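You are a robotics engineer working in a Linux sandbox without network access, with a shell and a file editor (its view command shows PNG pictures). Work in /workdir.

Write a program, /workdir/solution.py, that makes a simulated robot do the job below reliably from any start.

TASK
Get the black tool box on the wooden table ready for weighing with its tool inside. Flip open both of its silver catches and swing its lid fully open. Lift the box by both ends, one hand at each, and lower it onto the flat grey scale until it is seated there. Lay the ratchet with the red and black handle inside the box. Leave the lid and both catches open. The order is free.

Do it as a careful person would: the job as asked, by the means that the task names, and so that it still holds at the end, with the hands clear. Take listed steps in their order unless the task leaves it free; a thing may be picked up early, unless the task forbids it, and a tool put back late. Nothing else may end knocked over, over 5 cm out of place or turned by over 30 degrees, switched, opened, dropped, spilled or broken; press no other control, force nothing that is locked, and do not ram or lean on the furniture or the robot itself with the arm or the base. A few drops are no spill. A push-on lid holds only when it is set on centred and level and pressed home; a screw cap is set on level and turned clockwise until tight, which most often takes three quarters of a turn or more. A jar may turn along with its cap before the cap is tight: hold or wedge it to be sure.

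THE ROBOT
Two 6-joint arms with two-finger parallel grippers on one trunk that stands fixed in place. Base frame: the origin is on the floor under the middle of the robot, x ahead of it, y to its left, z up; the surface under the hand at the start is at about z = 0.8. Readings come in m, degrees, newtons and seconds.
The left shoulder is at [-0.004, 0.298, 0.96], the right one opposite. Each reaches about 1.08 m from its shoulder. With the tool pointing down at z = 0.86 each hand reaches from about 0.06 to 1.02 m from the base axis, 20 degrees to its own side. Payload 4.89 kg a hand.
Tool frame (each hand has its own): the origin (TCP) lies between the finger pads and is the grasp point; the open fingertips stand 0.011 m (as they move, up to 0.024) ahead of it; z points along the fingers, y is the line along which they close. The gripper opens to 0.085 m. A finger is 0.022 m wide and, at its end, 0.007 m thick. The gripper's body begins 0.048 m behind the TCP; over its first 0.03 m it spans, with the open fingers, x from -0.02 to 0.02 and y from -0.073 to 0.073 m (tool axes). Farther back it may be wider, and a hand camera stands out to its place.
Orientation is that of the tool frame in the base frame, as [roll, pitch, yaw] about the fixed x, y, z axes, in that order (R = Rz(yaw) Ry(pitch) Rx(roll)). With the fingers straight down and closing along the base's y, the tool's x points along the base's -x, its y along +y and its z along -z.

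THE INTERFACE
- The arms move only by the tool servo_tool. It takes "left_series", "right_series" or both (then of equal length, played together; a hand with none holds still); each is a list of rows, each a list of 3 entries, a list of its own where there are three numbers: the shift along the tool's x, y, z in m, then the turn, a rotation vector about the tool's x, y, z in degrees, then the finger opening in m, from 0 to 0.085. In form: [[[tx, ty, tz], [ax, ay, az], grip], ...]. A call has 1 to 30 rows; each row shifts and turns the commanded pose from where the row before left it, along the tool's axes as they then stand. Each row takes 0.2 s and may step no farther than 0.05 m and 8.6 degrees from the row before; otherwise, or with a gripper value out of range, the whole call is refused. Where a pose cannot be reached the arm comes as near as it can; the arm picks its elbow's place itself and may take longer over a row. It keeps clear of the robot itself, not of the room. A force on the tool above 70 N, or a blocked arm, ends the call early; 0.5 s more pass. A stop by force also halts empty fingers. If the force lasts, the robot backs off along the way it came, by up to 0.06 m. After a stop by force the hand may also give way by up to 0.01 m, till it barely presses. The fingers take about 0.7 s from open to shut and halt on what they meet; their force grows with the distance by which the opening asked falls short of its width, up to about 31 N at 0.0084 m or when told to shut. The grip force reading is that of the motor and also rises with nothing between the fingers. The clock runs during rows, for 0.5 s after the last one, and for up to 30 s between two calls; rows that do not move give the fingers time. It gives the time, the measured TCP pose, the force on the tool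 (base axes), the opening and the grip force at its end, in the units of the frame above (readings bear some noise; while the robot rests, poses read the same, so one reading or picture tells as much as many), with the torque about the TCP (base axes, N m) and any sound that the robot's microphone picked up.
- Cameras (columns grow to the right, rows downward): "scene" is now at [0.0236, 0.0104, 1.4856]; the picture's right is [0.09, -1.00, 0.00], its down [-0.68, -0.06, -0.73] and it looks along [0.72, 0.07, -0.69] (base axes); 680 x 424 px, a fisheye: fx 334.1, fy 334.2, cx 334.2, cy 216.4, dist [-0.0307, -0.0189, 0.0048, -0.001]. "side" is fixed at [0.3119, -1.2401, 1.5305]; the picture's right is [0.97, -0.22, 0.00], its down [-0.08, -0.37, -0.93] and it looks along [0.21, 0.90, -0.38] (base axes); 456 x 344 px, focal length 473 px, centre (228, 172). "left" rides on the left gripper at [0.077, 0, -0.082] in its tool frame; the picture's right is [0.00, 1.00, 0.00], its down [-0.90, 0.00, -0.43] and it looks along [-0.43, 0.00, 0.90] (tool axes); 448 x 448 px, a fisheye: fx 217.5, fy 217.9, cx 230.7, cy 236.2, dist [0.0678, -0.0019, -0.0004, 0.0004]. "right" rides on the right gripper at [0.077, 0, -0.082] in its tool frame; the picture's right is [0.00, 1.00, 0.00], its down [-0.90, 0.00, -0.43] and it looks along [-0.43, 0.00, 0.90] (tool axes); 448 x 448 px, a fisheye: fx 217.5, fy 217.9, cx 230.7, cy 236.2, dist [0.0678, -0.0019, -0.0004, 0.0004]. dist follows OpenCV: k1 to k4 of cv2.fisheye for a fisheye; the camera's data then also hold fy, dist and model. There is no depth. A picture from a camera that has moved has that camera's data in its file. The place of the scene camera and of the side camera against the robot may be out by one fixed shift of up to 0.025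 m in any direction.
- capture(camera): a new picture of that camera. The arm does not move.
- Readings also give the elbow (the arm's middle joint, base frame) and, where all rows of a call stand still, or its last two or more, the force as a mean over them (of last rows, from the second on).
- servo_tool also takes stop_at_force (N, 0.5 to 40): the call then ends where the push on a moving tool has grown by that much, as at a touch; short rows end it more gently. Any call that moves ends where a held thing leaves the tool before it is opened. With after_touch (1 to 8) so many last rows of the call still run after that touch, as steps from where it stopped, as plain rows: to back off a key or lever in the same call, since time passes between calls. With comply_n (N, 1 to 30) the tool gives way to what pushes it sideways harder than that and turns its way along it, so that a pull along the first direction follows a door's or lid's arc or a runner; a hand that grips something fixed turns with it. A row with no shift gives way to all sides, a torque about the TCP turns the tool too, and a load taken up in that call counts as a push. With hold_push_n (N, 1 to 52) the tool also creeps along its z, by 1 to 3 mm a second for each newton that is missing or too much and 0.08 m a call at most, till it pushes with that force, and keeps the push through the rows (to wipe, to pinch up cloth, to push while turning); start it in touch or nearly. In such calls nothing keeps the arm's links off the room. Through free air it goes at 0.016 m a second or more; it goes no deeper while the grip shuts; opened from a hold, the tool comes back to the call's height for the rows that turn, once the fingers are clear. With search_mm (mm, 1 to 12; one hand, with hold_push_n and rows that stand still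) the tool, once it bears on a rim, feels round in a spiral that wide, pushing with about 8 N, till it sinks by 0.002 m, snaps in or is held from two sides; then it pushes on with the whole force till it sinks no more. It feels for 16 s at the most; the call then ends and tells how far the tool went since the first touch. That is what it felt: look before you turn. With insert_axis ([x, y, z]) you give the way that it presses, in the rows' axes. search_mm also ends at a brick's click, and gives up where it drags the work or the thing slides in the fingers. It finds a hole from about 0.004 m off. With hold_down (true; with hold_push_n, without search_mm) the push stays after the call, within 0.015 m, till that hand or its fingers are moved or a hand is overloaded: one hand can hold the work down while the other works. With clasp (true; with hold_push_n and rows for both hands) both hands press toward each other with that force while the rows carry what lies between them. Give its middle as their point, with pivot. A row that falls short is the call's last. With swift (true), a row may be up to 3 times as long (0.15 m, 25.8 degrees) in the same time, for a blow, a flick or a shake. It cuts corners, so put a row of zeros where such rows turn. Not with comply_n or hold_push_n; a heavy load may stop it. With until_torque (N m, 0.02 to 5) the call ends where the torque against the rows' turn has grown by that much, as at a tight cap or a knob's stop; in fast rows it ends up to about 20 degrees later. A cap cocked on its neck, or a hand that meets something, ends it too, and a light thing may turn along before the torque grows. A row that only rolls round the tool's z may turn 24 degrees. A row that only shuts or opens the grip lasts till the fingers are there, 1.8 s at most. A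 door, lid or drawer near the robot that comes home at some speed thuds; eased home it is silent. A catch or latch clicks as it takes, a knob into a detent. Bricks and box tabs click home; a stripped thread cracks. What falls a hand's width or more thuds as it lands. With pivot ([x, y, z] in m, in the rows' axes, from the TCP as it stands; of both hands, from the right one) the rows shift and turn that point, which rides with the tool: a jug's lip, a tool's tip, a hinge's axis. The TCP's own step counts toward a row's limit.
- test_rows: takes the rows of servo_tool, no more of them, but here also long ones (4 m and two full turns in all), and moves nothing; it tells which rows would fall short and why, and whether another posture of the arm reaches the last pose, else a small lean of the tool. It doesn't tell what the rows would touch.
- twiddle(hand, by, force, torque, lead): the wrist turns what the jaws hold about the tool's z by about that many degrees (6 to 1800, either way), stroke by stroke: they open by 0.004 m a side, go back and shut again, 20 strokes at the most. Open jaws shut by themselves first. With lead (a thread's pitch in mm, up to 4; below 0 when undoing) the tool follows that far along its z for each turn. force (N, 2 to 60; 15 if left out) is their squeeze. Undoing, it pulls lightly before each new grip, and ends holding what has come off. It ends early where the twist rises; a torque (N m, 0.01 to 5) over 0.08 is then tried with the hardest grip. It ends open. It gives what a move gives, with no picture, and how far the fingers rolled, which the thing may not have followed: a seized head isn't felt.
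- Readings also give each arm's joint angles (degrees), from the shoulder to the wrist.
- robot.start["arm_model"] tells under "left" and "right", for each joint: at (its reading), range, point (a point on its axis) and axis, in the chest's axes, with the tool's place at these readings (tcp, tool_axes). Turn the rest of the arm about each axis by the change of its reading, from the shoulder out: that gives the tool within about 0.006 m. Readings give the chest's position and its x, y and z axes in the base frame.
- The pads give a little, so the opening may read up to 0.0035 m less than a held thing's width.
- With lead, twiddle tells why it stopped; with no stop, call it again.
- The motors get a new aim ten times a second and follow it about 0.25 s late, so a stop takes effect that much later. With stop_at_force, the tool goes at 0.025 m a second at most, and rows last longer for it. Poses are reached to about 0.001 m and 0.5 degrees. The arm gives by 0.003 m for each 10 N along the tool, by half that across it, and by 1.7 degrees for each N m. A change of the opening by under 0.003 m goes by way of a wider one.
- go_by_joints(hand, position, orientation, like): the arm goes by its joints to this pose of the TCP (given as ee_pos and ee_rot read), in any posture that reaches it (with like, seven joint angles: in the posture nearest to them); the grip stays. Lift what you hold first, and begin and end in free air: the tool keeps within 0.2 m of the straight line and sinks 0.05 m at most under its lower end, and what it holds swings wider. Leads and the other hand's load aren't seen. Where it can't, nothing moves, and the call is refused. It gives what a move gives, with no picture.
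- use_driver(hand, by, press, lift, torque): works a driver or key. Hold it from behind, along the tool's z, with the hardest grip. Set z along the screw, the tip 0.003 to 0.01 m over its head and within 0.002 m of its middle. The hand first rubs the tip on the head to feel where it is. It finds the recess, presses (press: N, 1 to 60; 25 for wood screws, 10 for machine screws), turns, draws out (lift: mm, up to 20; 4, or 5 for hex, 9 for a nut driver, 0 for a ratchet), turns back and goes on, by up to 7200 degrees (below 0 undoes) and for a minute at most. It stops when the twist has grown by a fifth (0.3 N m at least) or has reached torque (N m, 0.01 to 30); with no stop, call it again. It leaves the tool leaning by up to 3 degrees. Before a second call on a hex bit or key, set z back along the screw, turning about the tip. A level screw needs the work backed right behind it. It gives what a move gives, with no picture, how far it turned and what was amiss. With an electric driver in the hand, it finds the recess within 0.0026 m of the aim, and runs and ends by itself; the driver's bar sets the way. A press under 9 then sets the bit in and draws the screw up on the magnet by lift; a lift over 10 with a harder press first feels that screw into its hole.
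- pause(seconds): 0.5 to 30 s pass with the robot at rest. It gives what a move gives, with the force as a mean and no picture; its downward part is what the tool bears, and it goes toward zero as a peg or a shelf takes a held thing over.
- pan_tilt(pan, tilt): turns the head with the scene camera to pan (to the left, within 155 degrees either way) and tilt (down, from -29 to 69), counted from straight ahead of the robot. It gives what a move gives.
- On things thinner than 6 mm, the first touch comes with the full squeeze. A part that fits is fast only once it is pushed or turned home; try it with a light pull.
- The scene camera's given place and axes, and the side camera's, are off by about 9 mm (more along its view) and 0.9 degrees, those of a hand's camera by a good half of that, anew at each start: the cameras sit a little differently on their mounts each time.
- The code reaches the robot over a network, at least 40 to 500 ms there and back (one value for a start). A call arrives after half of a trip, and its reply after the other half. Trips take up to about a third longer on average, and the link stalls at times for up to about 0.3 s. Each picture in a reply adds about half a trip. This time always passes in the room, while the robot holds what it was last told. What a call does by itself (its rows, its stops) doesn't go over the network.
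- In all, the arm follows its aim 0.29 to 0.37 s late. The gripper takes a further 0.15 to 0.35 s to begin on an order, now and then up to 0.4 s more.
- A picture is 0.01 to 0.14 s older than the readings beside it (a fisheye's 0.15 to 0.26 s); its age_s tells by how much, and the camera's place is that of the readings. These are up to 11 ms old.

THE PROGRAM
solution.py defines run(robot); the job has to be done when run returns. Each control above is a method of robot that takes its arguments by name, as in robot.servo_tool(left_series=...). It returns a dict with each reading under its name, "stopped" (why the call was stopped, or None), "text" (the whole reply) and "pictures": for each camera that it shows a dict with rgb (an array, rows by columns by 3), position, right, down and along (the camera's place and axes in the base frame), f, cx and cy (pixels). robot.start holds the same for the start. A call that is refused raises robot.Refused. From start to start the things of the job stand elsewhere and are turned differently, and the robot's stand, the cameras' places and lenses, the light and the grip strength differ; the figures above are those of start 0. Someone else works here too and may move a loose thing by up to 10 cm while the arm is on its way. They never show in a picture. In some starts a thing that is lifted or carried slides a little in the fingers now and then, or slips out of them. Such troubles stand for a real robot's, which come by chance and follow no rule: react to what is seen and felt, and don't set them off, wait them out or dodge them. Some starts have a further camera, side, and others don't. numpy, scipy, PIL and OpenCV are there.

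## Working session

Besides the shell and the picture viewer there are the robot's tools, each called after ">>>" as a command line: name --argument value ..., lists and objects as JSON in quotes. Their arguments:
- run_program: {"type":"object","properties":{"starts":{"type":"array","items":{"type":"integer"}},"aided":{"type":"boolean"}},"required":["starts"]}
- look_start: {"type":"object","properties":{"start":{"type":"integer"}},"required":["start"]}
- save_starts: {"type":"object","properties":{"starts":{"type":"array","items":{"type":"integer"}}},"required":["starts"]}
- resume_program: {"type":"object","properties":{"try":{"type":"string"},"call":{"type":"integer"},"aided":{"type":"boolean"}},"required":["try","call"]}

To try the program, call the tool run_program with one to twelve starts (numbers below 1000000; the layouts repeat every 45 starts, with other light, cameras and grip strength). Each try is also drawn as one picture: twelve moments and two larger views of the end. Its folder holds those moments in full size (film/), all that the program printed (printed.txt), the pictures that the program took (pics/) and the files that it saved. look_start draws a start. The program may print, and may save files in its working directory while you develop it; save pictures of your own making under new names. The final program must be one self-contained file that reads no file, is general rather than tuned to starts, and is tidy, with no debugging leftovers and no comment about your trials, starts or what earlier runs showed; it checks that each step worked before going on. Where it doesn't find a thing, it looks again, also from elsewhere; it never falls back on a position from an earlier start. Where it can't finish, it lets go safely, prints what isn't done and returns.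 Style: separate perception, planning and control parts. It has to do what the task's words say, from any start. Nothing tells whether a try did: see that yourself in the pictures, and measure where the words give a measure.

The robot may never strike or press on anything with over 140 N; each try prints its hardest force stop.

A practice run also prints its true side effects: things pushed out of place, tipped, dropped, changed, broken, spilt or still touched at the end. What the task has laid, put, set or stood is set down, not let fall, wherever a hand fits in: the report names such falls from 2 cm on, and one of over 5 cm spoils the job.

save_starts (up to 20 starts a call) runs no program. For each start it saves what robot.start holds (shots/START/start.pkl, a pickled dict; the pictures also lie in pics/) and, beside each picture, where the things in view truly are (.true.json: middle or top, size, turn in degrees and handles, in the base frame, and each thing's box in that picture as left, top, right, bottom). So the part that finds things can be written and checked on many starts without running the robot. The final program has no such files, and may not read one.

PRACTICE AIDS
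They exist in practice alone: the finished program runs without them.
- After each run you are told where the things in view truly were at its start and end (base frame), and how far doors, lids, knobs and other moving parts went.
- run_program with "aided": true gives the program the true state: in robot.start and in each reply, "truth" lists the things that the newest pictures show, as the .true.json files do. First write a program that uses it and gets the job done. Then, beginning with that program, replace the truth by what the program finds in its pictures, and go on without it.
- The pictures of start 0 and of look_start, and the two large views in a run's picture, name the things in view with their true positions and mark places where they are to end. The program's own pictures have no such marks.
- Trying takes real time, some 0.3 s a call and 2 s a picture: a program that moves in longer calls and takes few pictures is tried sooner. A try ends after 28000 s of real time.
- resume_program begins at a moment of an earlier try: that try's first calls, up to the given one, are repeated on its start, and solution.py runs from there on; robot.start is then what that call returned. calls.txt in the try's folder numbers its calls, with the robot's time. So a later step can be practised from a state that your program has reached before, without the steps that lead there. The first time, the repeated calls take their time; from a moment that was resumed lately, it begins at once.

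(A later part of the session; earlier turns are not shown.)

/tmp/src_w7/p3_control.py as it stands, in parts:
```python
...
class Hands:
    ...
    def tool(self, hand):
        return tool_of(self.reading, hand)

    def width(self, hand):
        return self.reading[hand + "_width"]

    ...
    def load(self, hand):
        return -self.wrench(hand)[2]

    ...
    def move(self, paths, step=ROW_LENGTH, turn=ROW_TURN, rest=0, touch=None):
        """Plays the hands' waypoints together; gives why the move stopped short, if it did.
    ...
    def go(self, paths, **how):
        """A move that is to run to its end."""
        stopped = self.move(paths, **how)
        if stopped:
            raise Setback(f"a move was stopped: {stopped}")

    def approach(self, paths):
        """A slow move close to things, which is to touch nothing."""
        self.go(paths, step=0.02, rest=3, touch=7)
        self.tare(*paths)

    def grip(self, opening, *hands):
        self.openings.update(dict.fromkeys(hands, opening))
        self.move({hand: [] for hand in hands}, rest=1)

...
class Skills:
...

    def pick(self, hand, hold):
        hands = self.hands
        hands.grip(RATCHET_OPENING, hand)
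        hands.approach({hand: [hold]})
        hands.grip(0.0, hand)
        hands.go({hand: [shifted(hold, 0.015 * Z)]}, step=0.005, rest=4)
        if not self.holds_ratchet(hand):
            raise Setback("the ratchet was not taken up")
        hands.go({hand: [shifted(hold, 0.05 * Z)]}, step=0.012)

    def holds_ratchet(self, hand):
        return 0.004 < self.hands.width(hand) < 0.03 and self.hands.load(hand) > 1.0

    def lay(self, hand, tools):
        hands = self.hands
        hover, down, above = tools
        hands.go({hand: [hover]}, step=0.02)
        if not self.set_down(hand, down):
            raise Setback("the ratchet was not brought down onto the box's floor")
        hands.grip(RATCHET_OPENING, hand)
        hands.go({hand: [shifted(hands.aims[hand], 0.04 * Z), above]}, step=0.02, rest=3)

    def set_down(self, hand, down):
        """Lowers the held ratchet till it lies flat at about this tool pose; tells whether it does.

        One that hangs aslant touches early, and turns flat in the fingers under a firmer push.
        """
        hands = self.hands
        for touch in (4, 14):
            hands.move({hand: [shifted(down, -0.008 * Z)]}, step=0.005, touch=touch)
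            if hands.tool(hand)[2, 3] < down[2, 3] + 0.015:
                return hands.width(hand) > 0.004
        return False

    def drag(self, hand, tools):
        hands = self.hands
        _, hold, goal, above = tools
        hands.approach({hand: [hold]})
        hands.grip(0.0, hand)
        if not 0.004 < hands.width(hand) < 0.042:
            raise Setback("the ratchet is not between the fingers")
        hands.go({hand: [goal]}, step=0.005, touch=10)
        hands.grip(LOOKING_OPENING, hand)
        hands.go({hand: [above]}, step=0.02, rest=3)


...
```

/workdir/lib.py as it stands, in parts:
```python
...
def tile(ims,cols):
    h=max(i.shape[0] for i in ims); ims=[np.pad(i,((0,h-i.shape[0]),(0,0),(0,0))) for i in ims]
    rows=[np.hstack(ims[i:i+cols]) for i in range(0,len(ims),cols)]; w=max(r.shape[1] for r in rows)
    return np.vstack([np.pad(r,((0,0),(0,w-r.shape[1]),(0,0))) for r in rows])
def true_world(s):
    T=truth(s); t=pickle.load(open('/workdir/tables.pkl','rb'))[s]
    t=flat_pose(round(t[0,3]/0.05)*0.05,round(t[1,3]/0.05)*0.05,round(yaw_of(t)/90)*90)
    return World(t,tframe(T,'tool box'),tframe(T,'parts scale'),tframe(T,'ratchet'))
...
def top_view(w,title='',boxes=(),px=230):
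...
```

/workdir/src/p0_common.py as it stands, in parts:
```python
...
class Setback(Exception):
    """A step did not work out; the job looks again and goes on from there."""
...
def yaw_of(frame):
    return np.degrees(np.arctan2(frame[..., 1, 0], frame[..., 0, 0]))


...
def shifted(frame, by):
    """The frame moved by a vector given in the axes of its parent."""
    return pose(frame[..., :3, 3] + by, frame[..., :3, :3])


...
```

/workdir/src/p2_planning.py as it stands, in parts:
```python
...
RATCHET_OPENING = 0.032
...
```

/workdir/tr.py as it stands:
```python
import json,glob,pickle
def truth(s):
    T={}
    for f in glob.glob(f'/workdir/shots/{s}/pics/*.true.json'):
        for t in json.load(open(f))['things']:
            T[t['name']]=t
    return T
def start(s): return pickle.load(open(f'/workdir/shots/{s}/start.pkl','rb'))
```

```bash
cd /workdir; cat t20.py; cat > t27.py <<'E'
from lib import *
ims=[]
for s in (18,36,8,27):
    w=true_world(s); print(s,[ (n,f[:2,3].round(3),round(yaw_of(f))) for n,f in (('table',w.table),('box',w.box),('scale',w.scale),('ratchet',w.ratchet))]); ims.append(top_view(w,str(s)))
cv2.imwrite('/tmp/a.png',tile(ims,4))
E
python3 t27.py
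```

```text
from lib import *
r=start(0); P=Planner({h:Arm(h,r) for h in HANDS})
s=int(sys.argv[1]); w=true_world(s); w.bare=fake_bare(w)
w=replace(w.opened(),ratchet_inside=True)
frames,costs=seats(w,(0.0,))
for shut in (0,1):
  print('shut' if shut else 'open')
  for f,c in zip(frames,costs):
    out=[]
    for dy in (0,-0.02,0.02):
        g=f@pose(dy*Y); w2=replace(w,box=g,ratchet=g@pose(-RATCHET_GRIP*X))
        if shut: w2=replace(w2,lid=0.0,open_catches=frozenset(),ratchet_inside=False,ratchet=true_world(s).ratchet)
        out.append(P.carry(w2,g).cost)
    if np.isfinite(out).any(): print('  %.3f %.3f %4.0f seat %.1f'%(*f[:2,3],yaw_of(f),c),np.round(out,1))
18 [('table', array([ 0.85, -0.25]), -180), ('box', array([ 0.764, -0.165]), 164), ('scale', array([ 1.115, -0.296]), -110), ('ratchet', array([0.983, 0.115]), 72)]
36 [('table', array([ 0.45, -0.65]), 0), ('box', array([ 0.756, -0.972]), -97), ('scale', array([ 0.855, -0.623]), 39), ('ratchet', array([ 0.357, -0.585]), 88)]
8 [('table', array([ 1.05, -0.05]), -90), ('box', array([ 0.928, -0.173]), 85), ('scale', array([0.967, 0.176]), -47), ('ratchet', array([0.643, 0.281]), 103)]
27 [('table', array([0.9, 0. ]), 0), ('box', array([0.854, 0.068]), -154), ('scale', array([0.512, 0.332]), -87), ('ratchet', array([ 0.497, -0.23 ]), 111)]
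```

View /tmp/a.png

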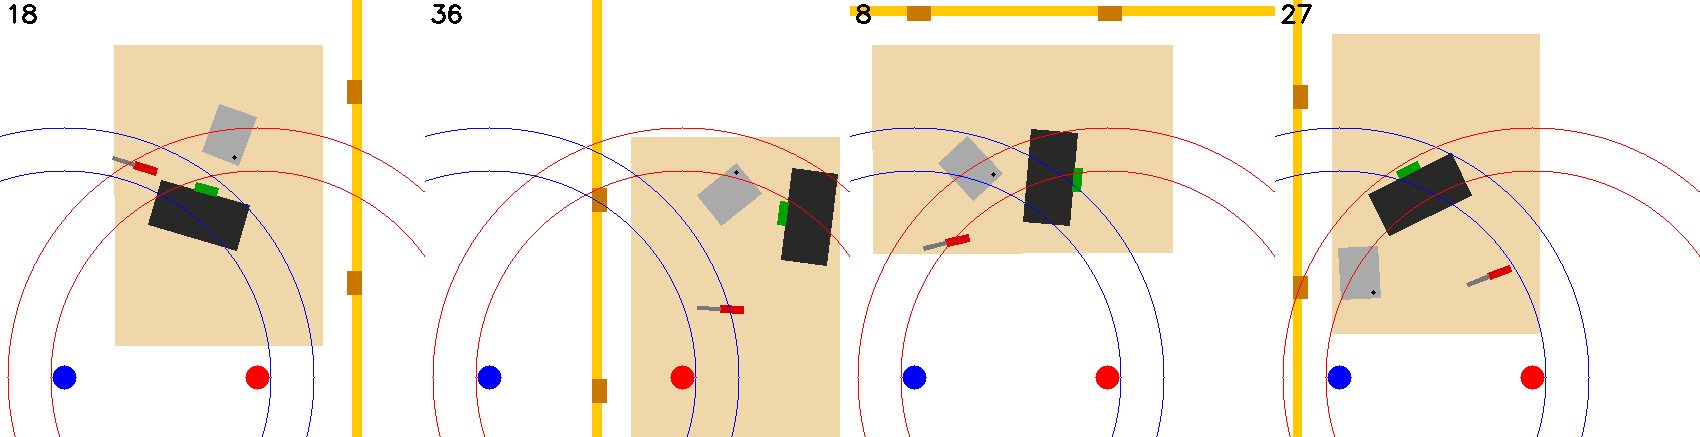

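```bash
cd /workdir; python3 - <<'E'
p='src/p3_control.py'
s=open(p).read()
old=s[s.index("    def pick(self, hand, hold):"):s.index("    def drag(self, hand, tools):")]
new='''    def pick(self, hand, hold):
        """Takes the ratchet as deep between the fingers as the ground under it allows."""
        hands = self.hands
        hands.grip(RATCHET_OPENING, hand)
        hands.approach({hand: [hold]})
        hands.move({hand: [shifted(hold, -0.003 * Z)]}, step=0.001, touch=3)
        hands.grip(0.0, hand)
        hands.go({hand: [shifted(hold, 0.015 * Z)]}, step=0.005, rest=4)
        if not self.holds_ratchet(hand):
            raise Setback("the ratchet was not taken up")
        hands.go({hand: [shifted(hold, 0.05 * Z)]}, step=0.012)

    def holds_ratchet(self, hand):
        return 0.004 < self.hands.width(hand) < 0.03 and self.hands.load(hand) > 1.0

    def lay(self, hand, tools):
        hands = self.hands
        hover, down, above = tools
        self.set_down(hand, hover, down)
        hands.grip(RATCHET_OPENING, hand)
        hands.go({hand: [shifted(hands.aims[hand], 0.04 * Z), above]}, step=0.02, rest=3)

    def set_down(self, hand, hover, down):
        """Lowers the held ratchet till it lies flat at about the tool pose down.

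        One that hangs aslant touches early, and turns flat in the fingers under a firmer push.
        """
        hands, below = self.hands, shifted(down, -0.01 * Z)
        for way, touch in (([hover, below], 4), ([below], 14)):
            hands.move({hand: way}, step=0.005, touch=touch)
            if hands.width(hand) < 0.004:
                raise Setback("the ratchet has left the fingers")
            if hands.tool(hand)[2, 3] < down[2, 3] + 0.012:
                return
        raise Setback("the ratchet was not brought down onto the box's floor")

'''
s=s.replace(old,new)
open(p,'w').write(s)
E
./build.sh dev.py
```

```text
2353 solution.py
```

>>> run_program --starts '[119,103,109,111,117,99]' --aided true

```text
start 119: the program ran to its end; ended at 290 s after 114 calls; force stops 0; side effects: none; picture: runs/032_start119/film.png
truly, at the start (base frame, m): left tool box catch middle [0.795, 0.029, 0.918], turned to 0.0 degrees (shut 0.0, open 80.0); right tool box catch middle [0.557, -0.068, 0.918], turned to 0.0 degrees (shut 0.0, open 80.0); tool box lid middle [0.717, -0.119, 0.952], turned to -0.0 degrees (shut 0.0, open 105.0); tool box middle [0.718, -0.122, 0.86], turned -68.0 degrees; parts scale middle [0.315, 0.023, 0.809], turned -1.0 degrees; ratchet middle [0.547, -0.34, 0.816], turned 1.0 degrees
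truly, at the end (base frame, m): left tool box catch middle [0.302, 0.219, 0.905], turned to 80.0 degrees (shut 0.0, open 80.0); right tool box catch middle [0.122, -0.016, 0.905], turned to 80.0 degrees (shut 0.0, open 80.0); tool box lid middle [0.427, -0.062, 1.033], turned to 105.0 degrees (shut 0.0, open 105.0); tool box middle [0.3, 0.034, 0.878], turned -37.0 degrees; parts scale middle [0.315, 0.023, 0.809], turned -1.0 degrees; ratchet middle [0.276, 0.023, 0.838], turned -112.0 degrees; inside of the tool box top [0.3, 0.034, 0.821], turned -37.0 degrees
truly, parts that move: left tool box catch turns from 0 (shut) to 80 (open) degrees: 0 at the start, 0 to 80 on the way, 80 at the end; right tool box catch turns from 0 (shut) to 80 (open) degrees: 0 at the start, 0 to 80 on the way, 80 at the end; tool box lid turns from 0 (shut) to 105 (open) degrees: -0 at the start, -0 to 105 on the way, 105 at the end; parts scale tare button slides from 0 (shut) to 2 (open) mm: -0 at the start, -0 to -0 on the way, -0 at the end
plan: open carryS(-0.01,0.01,-38) ratchet 1s
The open box stands on the scale with the ratchet in it.
calls 114 clock 288.7

start 103: the program ran to its end; ended at 380 s after 135 calls; force stops 0; side effects: none; picture: runs/032_start103/film.png
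truly, at the start (base frame, m): left tool box catch middle [0.978, 0.04, 0.918], turned to 0.0 degrees (shut 0.0, open 80.0); right tool box catch middle [0.859, 0.268, 0.918], turned to 0.0 degrees (shut 0.0, open 80.0); tool box lid middle [0.823, 0.105, 0.952], turned to -0.0 degrees (shut 0.0, open 105.0); tool box middle [0.82, 0.103, 0.86], turned -153.0 degrees; parts scale middle [0.399, 0.038, 0.809], turned -154.0 degrees; ratchet middle [0.435, -0.176, 0.816], turned -13.0 degrees
truly, at the end (base frame, m): left tool box catch middle [0.42, -0.153, 0.905], turned to 80.0 degrees (shut 0.0, open 80.0); right tool box catch middle [0.585, 0.094, 0.905], turned to 80.0 degrees (shut 0.0, open 80.0); tool box lid middle [0.278, 0.12, 1.033], turned to 105.0 degrees (shut 0.0, open 105.0); tool box middle [0.41, 0.032, 0.878], turned 146.0 degrees; parts scale middle [0.399, 0.038, 0.809], turned -154.0 degrees; ratchet middle [0.371, -0.019, 0.838], turned 56.0 degrees; inside of the tool box top [0.41, 0.032, 0.821], turned 146.0 degrees
truly, parts that move: left tool box catch turns from 0 (shut) to 80 (open) degrees: 0 at the start, 0 to 80 on the way, 80 at the end; right tool box catch turns from 0 (shut) to 80 (open) degrees: 0 at the start, 0 to 80 on the way, 80 at the end; tool box lid turns from 0 (shut) to 105 (open) degrees: -0 at the start, -0 to 105 on the way, 105 at the end; parts scale tare button slides from 0 (shut) to 2 (open) mm: -0 at the start, -0 to -0 on the way, -0 at the end
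plan: carry(0.61,0.35,150) open ratchet carryS(-0.01,0.01,-60) 27s
The open box stands on the scale with the ratchet in it.
calls 135 clock 379.6

start 109: the program ran to its end; ended at 491 s after 197 calls; force stops 0; side effects: none; picture: runs/032_start109/film.png
truly, at the start (base frame, m): left tool box catch middle [0.8, 0.385, 0.918], turned to 0.0 degrees (shut 0.0, open 80.0); right tool box catch middle [0.791, 0.128, 0.918], turned to 0.0 degrees (shut 0.0, open 80.0); tool box lid middle [0.902, 0.253, 0.952], turned to -0.0 degrees (shut 0.0, open 105.0); tool box middle [0.906, 0.253, 0.86], turned -2.0 degrees; parts scale middle [0.56, 0.393, 0.809], turned -129.0 degrees; ratchet middle [0.76, -0.204, 0.816], turned -98.0 degrees
truly, at the end (base frame, m): left tool box catch middle [0.527, 0.55, 0.905], turned to 80.0 degrees (shut 0.0, open 80.0); right tool box catch middle [0.409, 0.278, 0.905], turned to 80.0 degrees (shut 0.0, open 80.0); tool box lid middle [0.716, 0.306, 1.033], turned to 105.0 degrees (shut 0.0, open 105.0); tool box middle [0.57, 0.37, 0.878], turned -23.0 degrees; parts scale middle [0.56, 0.393, 0.809], turned -129.0 degrees; ratchet middle [0.553, 0.332, 0.838], turned 66.0 degrees; inside of the tool box top [0.57, 0.37, 0.821], turned -23.0 degrees
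truly, parts that move: left tool box catch turns from 0 (shut) to 80 (open) degrees: 0 at the start, 0 to 80 on the way, 80 at the end; right tool box catch turns from 0 (shut) to 80 (open) degrees: 0 at the start, 0 to 80 on the way, 80 at the end; tool box lid turns from 0 (shut) to 105 (open) degrees: -0 at the start, -0 to 105 on the way, 105 at the end; parts scale tare button slides from 0 (shut) to 2 (open) mm: -0 at the start, -0 to -0 on the way, -0 at the end
plan: open carry(0.41,0.10,0) ratchet carryS(0.01,0.02,105) 11s
!! #86 heard: thud
Setback: a move was stopped: stopped in row 22 (right hand): the held thing left the tool; the commanded pose is now the measured one.
plan: ratchet carryS(0.01,0.02,105) 3s
!! #102 heard: thud
Setback: a move was stopped: stopped in row 22 (right hand): the held thing left the tool; the commanded pose is now the measured one.
Setback: a move was stopped: stopped in row 4 (right hand): the force on the tool changed by as much as was asked; the commanded pose now lies on the row's line, as far along as the tool got.
Setback: a move was stopped: stopped in row 3 (right hand): the force on the tool changed by as much as was asked; the commanded pose now lies on the row's line, as far along as the tool got.
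Setback: a move was stopped: stopped in row 7 (right hand): the force on the tool changed by as much as was asked; the commanded pose now lies on the row's line, as far along as the tool got.
plan: ratchet carryS(0.01,0.02,105) 2s
The open box stands on the scale with the ratchet in it.
calls 197 clock 490.6

start 111: the program ran to its end; ended at 301 s after 119 calls; force stops 0; side effects: none; picture: runs/032_start111/film.png
truly, at the start (base frame, m): left tool box catch middle [0.968, -0.015, 0.918], turned to 0.0 degrees (shut 0.0, open 80.0); right tool box catch middle [0.924, 0.238, 0.918], turned to 0.0 degrees (shut 0.0, open 80.0); tool box lid middle [0.841, 0.093, 0.952], turned to -0.0 degrees (shut 0.0, open 105.0); tool box middle [0.837, 0.093, 0.86], turned -170.0 degrees; parts scale middle [0.568, 0.032, 0.809], turned 160.0 degrees; ratchet middle [0.396, -0.301, 0.816], turned -158.0 degrees
truly, at the end (base frame, m): left tool box catch middle [0.484, -0.142, 0.905], turned to 80.0 degrees (shut 0.0, open 80.0); right tool box catch middle [0.754, -0.017, 0.905], turned to 80.0 degrees (shut 0.0, open 80.0); tool box lid middle [0.505, 0.166, 1.033], turned to 105.0 degrees (shut 0.0, open 105.0); tool box middle [0.572, 0.021, 0.878], turned 115.0 degrees; parts scale middle [0.568, 0.032, 0.809], turned 160.0 degrees; ratchet middle [0.603, 0.033, 0.838], turned -155.0 degrees; inside of the tool box top [0.572, 0.021, 0.821], turned 115.0 degrees
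truly, parts that move: left tool box catch turns from 0 (shut) to 80 (open) degrees: 0 at the start, 0 to 80 on the way, 80 at the end; right tool box catch turns from 0 (shut) to 80 (open) degrees: 0 at the start, 0 to 80 on the way, 80 at the end; tool box lid turns from 0 (shut) to 105 (open) degrees: -0 at the start, -0 to 105 on the way, 105 at the end; parts scale tare button slides from 0 (shut) to 2 (open) mm: -0 at the start, -0 to -0 on the way, -0 at the end
plan: carryS(-0.01,0.01,-45) open ratchet 1s
Setback: the ratchet is not where it was.
plan: ratchet 0s
The open box stands on the scale with the ratchet in it.
calls 119 clock 299.8

start 117: the program ran to its end; ended at 367 s after 136 calls; force stops 0; side effects: none; picture: runs/032_start117/film.png
truly, at the start (base frame, m): left tool box catch middle [1.01, 0.002, 0.918], turned to 0.0 degrees (shut 0.0, open 80.0); right tool box catch middle [0.897, 0.232, 0.918], turned to 0.0 degrees (shut 0.0, open 80.0); tool box lid middle [0.857, 0.07, 0.952], turned to -0.0 degrees (shut 0.0, open 105.0); tool box middle [0.854, 0.068, 0.86], turned -154.0 degrees; parts scale middle [0.512, 0.332, 0.809], turned -87.0 degrees; ratchet middle [0.497, -0.23, 0.816], turned 111.0 degrees; parts scale tare button middle [0.429, 0.273, 0.819], slid to -0.0 (shut 0.0, open 0.002)
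truly, at the end (base frame, m): left tool box catch middle [0.717, 0.289, 0.905], turned to 80.0 degrees (shut 0.0, open 80.0); right tool box catch middle [0.523, 0.514, 0.905], turned to 80.0 degrees (shut 0.0, open 80.0); tool box lid middle [0.416, 0.225, 1.033], turned to 105.0 degrees (shut 0.0, open 105.0); tool box middle [0.536, 0.329, 0.878], turned -139.0 degrees; parts scale middle [0.51, 0.329, 0.809], turned -85.0 degrees; ratchet middle [0.564, 0.311, 0.838], turned 146.0 degrees; inside of the tool box top [0.536, 0.329, 0.821], turned -139.0 degrees
truly, parts that move: left tool box catch turns from 0 (shut) to 80 (open) degrees: 0 at the start, 0 to 80 on the way, 80 at the end; right tool box catch turns from 0 (shut) to 80 (open) degrees: 0 at the start, 0 to 80 on the way, 80 at the end; tool box lid turns from 0 (shut) to 105 (open) degrees: -0 at the start, -0 to 105 on the way, 105 at the end; parts scale tare button slides from 0 (shut) to 2 (open) mm: -0 at the start, -0 to -0 on the way, -0 at the end
plan: carry(0.56,0.00,-120) open carryS(0.01,0.02,-53) ratchet 32s
The open box stands on the scale with the ratchet in it.
calls 136 clock 366.7

start 99: the program ran to its end; ended at 362 s after 128 calls; force stops 0; side effects: none; picture: runs/032_start99/film.png
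truly, at the start (base frame, m): left tool box catch middle [1.03, 0.074, 0.918], turned to 0.0 degrees (shut 0.0, open 80.0); right tool box catch middle [0.952, 0.319, 0.918], turned to 0.0 degrees (shut 0.0, open 80.0); tool box lid middle [0.889, 0.164, 0.952], turned to -0.0 degrees (shut 0.0, open 105.0); tool box middle [0.885, 0.163, 0.86], turned -162.0 degrees; parts scale middle [0.598, 0.118, 0.809], turned -89.0 degrees; ratchet middle [0.379, -0.325, 0.816], turned 179.0 degrees
truly, at the end (base frame, m): left tool box catch middle [0.779, 0.045, 0.905], turned to 80.0 degrees (shut 0.0, open 80.0); right tool box catch middle [0.63, 0.302, 0.905], turned to 80.0 degrees (shut 0.0, open 80.0); tool box lid middle [0.471, 0.038, 1.033], turned to 105.0 degrees (shut 0.0, open 105.0); tool box middle [0.609, 0.118, 0.878], turned -150.0 degrees; parts scale middle [0.598, 0.118, 0.809], turned -89.0 degrees; ratchet middle [0.596, 0.149, 0.838], turned -90.0 degrees; inside of the tool box top [0.609, 0.118, 0.821], turned -150.0 degrees
truly, parts that move: left tool box catch turns from 0 (shut) to 80 (open) degrees: 0 at the start, 0 to 80 on the way, 80 at the end; right tool box catch turns from 0 (shut) to 80 (open) degrees: 0 at the start, 0 to 80 on the way, 80 at the end; tool box lid turns from 0 (shut) to 105 (open) degrees: -0 at the start, -0 to 105 on the way, 105 at the end; parts scale tare button slides from 0 (shut) to 2 (open) mm: -0 at the start, -0 to -0 on the way, -0 at the end
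plan: carry(0.36,0.05,-165) open ratchet carryS(-0.01,0.01,-60) 8s
The open box stands on the scale with the ratchet in it.
calls 128 clock 359.9
```

```bash
cd /workdir; grep -v Tracker.update runs/032_start109/trace.txt | cut -c1-210 | sed -n '/#95 /,/#165 /p'; echo; grep -v Tracker.update runs/032_start111/trace.txt | cut -c1-200 | grep -B8 -A12 SETBACK
```

```text
  #95 pic right
Eyes.search_ratchet -> True in=False (0.6371 -0.2459 -47.3) err(0.1 1.1 0.7)
Skills.pick right
  #96 t251 n1 r [ 0.663 -0.269  0.875] F[-0.  -0.  -0.1] M[-0.02  0.01 -0.02] w0.0325 
  #97 t255 n6 r [ 0.663 -0.269  0.826] F[ 0.3  0.3 -0. ] M[-0.02  0.01  0.02] w0.0318 
  #98 t256 n4 r [ 0.659 -0.271  0.827] F[ 0.2 -0.5  0.3] M[-0.03  0.01 -0.03] w0.0326 
  #99 t258 n1 r [ 0.659 -0.271  0.827] F[-0.4 -0.5  0.3] M[-0.02  0.06  0.04] w0.0156 
  #100 t260 n8 r [ 0.659 -0.271  0.844] F[-0.1  0.  -2.3] M[ 0.   -0.02 -0.04] w0.0156 
  #101 t261 n3 r [ 0.659 -0.27   0.878] F[ 0.3 -0.7 -2.2] M[-0.03 -0.04  0.  ] w0.0156 
  #102 t266 n23 r [ 0.507 -0.131  1.226] F[ 1.2 -1.  -1.1] M[ 0.03  0.14 -0.01] w0.0000 ['heard: thud', 'stopped in row 22 (right hand): the held thing left the tool; the commanded pose is now the measured one'
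SETBACK a move was stopped: stopped in row 22 (right hand): the held thing left the tool; the commanded pose is now the measured one
Job.let_go
Job.survey
  #103 t269 n11 r [ 0.299 -0.266  1.258] F[-0.7 -0.4  0. ] M[-0.02  0.    0.  ] w0.0851 
  #105 pic scene
  #106 pic left
  #107 pic right
Eyes.search_box -> True lid 105 (0.4109 0.1002 -0.1) err(-0.1 0.2 -0.1) sp0.8
Eyes.search_scale -> True (0.5622 0.3923 -128.2) err(2.2 -0.7 0.8)
Eyes.search_ratchet -> True in=False (0.5223 -0.1530 -1.5) err(-0.7 -1.0 1.5)
  #108 t278 n13 r [ 0.468 -0.162  1.029] F[ 0.5  0.3 -0.1] M[ 0.02  0.01 -0.02] w0.0483 
  #109 pic right
Eyes.search_ratchet -> True in=False (0.5234 -0.1519 -3.2) err(0.4 0.1 -0.2)
Skills.drag right
  #110 t287 n13 r [ 0.466 -0.159  0.837] F[ 0.3 -0.3  0.4] M[ 0.05  0.02 -0.02] w0.0483 
  #111 t289 n1 r [ 0.466 -0.159  0.837] F[-0.   0.2  0.3] M[ 0.   -0.01 -0.01] w0.0260 
  #112 t290 n8 r [ 0.471 -0.166  0.845] F[ 2.2 -3.4 11.7] M[-0.01 -0.12 -0.01] w0.0002 ['stopped in row 4 (right hand): the force on the tool changed by as much as was asked; the commanded pose now l']
SETBACK a move was stopped: stopped in row 4 (right hand): the force on the tool changed by as much as was asked; the commanded pose now lies on the row's line, as far along as the tool got
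Job.let_go
  #113 t292 n12 r [ 0.47  -0.164  0.846] F[ 0.3  0.8 -0.5] M[0.04 0.02 0.  ] w0.0002 ['stopped in row 1 (right hand): the held thing left the tool; the commanded pose is now the measured one']
Job.survey
  #114 t296 n18 r [ 0.298 -0.272  1.26 ] F[-0.6  0.   0.2] M[-0.02  0.    0.  ] w0.0849 
  #116 pic scene
  #117 pic left
  #118 pic right
Eyes.search_box -> True lid 105 (0.4109 0.1002 -0.1) err(-0.1 0.2 -0.1) sp0.9
Eyes.search_scale -> True (0.5622 0.3923 -128.2) err(2.2 -0.7 0.8)
Eyes.search_ratchet -> True in=False (0.5251 -0.1535 -3.0) err(-0.9 1.5 1.0)
  #119 t305 n14 r [ 0.609 -0.162  1.027] F[ 0.4  0.1 -0.2] M[-0.03 -0.01 -0.02] w0.0485 
  #120 pic right
Eyes.search_ratchet -> True in=False (0.5263 -0.1557 -5.2) err(0.3 -0.7 -1.2)
Skills.drag right
  #121 t314 n13 r [ 0.608 -0.173  0.837] F[0.  0.1 0. ] M[-0.03 -0.02 -0.04] w0.0485 
  #122 t316 n1 r [ 0.608 -0.174  0.838] F[-0.6 -1.7  2. ] M[-0.15  0.03  0.07] w0.0240 
  #123 t317 n8 r [ 0.613 -0.179  0.844] F[ 4.1 -6.3 11. ] M[-0.32 -0.13  0.05] w0.0096 ['stopped in row 3 (right hand): the force on the tool changed by as much as was asked; the commanded pose now l']
SETBACK a move was stopped: stopped in row 3 (right hand): the force on the tool changed by as much as was asked; the commanded pose now lies on the row's line, as far along as the tool got
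Job.let_go
  #124 t319 n1 r [ 0.613 -0.179  0.844] F[-0.1 -0.1  0.2] M[-0.02 -0.01  0.01] w0.0353 
  #125 t327 n12 r [ 0.613 -0.182  1.019] F[ 0.   0.5 -0.1] M[-0.02  0.04 -0.05] w0.0353 
Job.survey
  #126 t331 n14 r [ 0.3   -0.274  1.253] F[-0.6 -0.  -0.1] M[ 0.02 -0.01  0.  ] w0.0855 
  #128 pic scene
  #129 pic left
  #130 pic right
Eyes.search_box -> True lid 105 (0.4107 0.1002 -0.1) err(-0.3 0.2 -0.1) sp0.9
Eyes.search_scale -> True (0.5622 0.3923 -128.2) err(2.2 -0.7 0.8)
Eyes.search_ratchet -> True in=False (0.5290 -0.1569 -5.2) err(-2.0 1.1 -0.2)
  #131 t341 n19 r [ 0.621 -0.167  1.027] F[ 0.3  0.2 -0. ] M[-0.01  0.03 -0.03] w0.0479 
  #132 pic right
Eyes.search_ratchet -> True in=False (0.5305 -0.1581 -6.0) err(-0.5 -0.1 -1.0)
Skills.drag right
  #133 t351 n13 r [ 0.622 -0.168  0.831] F[ 0.2 -0.1  0.3] M[0.02 0.   0.  ] w0.0479 
  #134 t352 n1 r [ 0.622 -0.168  0.832] F[ 0.  -0.   0.3] M[-0.01  0.01  0.  ] w0.0335 
  #135 t354 n9 r [ 0.605 -0.177  0.831] F[-3.3 -2.8  3.4] M[-0.12  0.08 -0.02] w0.0335 ['stopped in row 7 (right hand): the force on the tool changed by as much as was asked; the commanded pose now l']
SETBACK a move was stopped: stopped in row 7 (right hand): the force on the tool changed by as much as was asked; the commanded pose now lies on the row's line, as far along as the tool got
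Job.let_go
  #136 t363 n12 r [ 0.603 -0.179  1.026] F[-0.3 -0.1 -2.2] M[-0.01 -0.1   0.01] w0.0331 
Job.survey
  #137 t367 n15 r [ 0.298 -0.273  1.258] F[-0.5 -0.3 -0.1] M[-0.01  0.02 -0.03] w0.0851 
  #139 pic scene
  #140 pic left
  #141 pic right
Eyes.search_box -> True lid 105 (0.4105 0.1003 -0.1) err(-0.5 0.3 -0.1) sp0.9
Eyes.search_scale -> True (0.5622 0.3923 -128.2) err(2.2 -0.7 0.8)
Eyes.search_ratchet -> True in=False (0.5462 -0.1861 -5.2) err(-0.8 -1.1 -0.2)
plan: ratchet carryS(0.01,0.02,105) 2s
Job.put_ratchet_in
  #142 t379 n18 r [ 0.581 -0.186  1.026] F[ 0.3  0.1 -0.2] M[-0.01 -0.03  0.  ] w0.0483 
  #143 pic right
Eyes.search_ratchet -> True in=False (0.5473 -0.1854 -5.6) err(0.3 -0.4 -0.6)
  #144 t386 n11 r [ 0.583 -0.191  0.879] F[ 0.1  0.1 -0.4] M[-0.01  0.    0.01] w0.0483 
  #145 pic right
Eyes.search_ratchet -> True in=False (0.5478 -0.1848 -4.9) err(0.8 0.2 0.1)
Skills.pick right
  #146 t388 n1 r [ 0.583 -0.191  0.879] F[-0.2 -0.2  0. ] M[-0.01  0.01 -0.03] w0.0324 
  #147 t391 n6 r [ 0.583 -0.188  0.83 ] F[-0.2  0.4  0.2] M[-0.04  0.03  0.02] w0.0324 
  #148 t393 n5 r [ 0.582 -0.189  0.824] F[0.2 0.6 0.5] M[-0.05  0.01  0.  ] w0.0324 
  #149 t394 n1 r [ 0.583 -0.189  0.824] F[-0.1 -0.2  0.5] M[-0.03 -0.02 -0.02] w0.0152 
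  #150 t396 n8 r [ 0.582 -0.189  0.842] F[-0.3  0.  -2.4] M[ 0.   -0.02 -0.01] w0.0152 
  #151 t398 n3 r [ 0.582 -0.188  0.877] F[ 0.6  0.9 -2. ] M[-0.03  0.01  0.  ] w0.0152 
  #152 t404 n24 r [ 0.408 -0.169  1.052] F[ 0.2  0.  -3.1] M[0.   0.01 0.04] w0.0152 
  #153 t409 n24 r [0.409 0.097 0.986] F[ 0.1  0.3 -2.5] M[ 0.   -0.01  0.  ] w0.0152 
  #154 pic right
  #155 pic scene
Eyes.follow_box -> True lid 105 (0.4106 0.1003 -0.1) err(-0.4 0.3 -0.1) sp0.8
Skills.lay right
  #156 t414 n18 r [0.409 0.098 0.903] F[ 0.1 -0.8 -2.1] M[-0.02 -0.01 -0.01] w0.0152 
  #157 t418 n17 r [0.409 0.099 0.834] F[-0.4 -0.9 -1.1] M[-0.05  0.02 -0.02] w0.0152 ['stopped in row 17 (right hand): the force on the tool changed by as much as was asked; the commanded pose now ']
  #158 t419 n1 r [0.409 0.099 0.834] F[ 0.1 -0.2 -0.5] M[-0.02 -0.01 -0.02] w0.0323 
  #159 t422 n14 r [0.411 0.1   1.028] F[0.2 0.1 0.1] M[0.03 0.03 0.02] w0.0323 
  #160 pic right
Eyes.search_ratchet -> True in=True (0.4113 0.0587 88.5) err(2.3 -0.3 -1.5)
Job.carry
  #161 t426 n15 l [0.452 0.297 1.028] F[ 0.5  0.1 -0.4] M[ 0.    0.   -0.03] w0.0450 
  #162 t431 n19 r [ 0.448 -0.097  1.027] F[-0.2 -0.1 -0.2] M[-0.03 -0.02  0.01] w0.0455 
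  #163 pic scene
  #164 pic left
  #165 pic right

Eyes.follow_box -> True lid 105 (0.5721 0.0200 114.8) err(0.1 -1.0 -0.2) sp0.9
Job.put_ratchet_in
  #80 t210 n24 r [ 0.363 -0.316  1.025] F[-0.3 -0.1 -0.2] M[-0.02  0.02  0.01] w0.0481 
  #81 pic right
Eyes.search_ratchet -> True in=False (0.3956 -0.3022 -157.5) err(-0.4 -1.2 0.5)
  #82 t218 n11 r [ 0.362 -0.316  0.878] F[ 0.2  0.2 -0.1] M[0.05 0.01 0.01] w0.0481 
  #83 pic right
Eyes.search_ratchet -> False in=False (0.3956 -0.3022 -157.5) err(-80.4 57.8 18.5)
SETBACK the ratchet is not where it was
Job.let_go
  #84 t226 n10 r [ 0.362 -0.317  1.027] F[-0.2  0.1  0. ] M[0.03 0.   0.03] w0.0481 
Job.survey
  #85 t229 n12 r [ 0.3   -0.271  1.26 ] F[-0.1 -0.   0.4] M[ 0.02  0.   -0.04] w0.0852 
  #87 pic scene
  #88 pic left
  #89 pic right
Eyes.search_box -> True lid 105 (0.5748 0.0205 114.7) err(2.8 -0.5 -0.3) sp1.0
Eyes.search_scale -> True (0.5661 0.0312 160.0) err(-1.9 -0.8 0.0)
Eyes.search_ratchet -> True in=False (0.4755 -0.3623 -175.5) err(-0.5 -2.3 0.5)
plan: ratchet 0s
Job.put_ratchet_in
```

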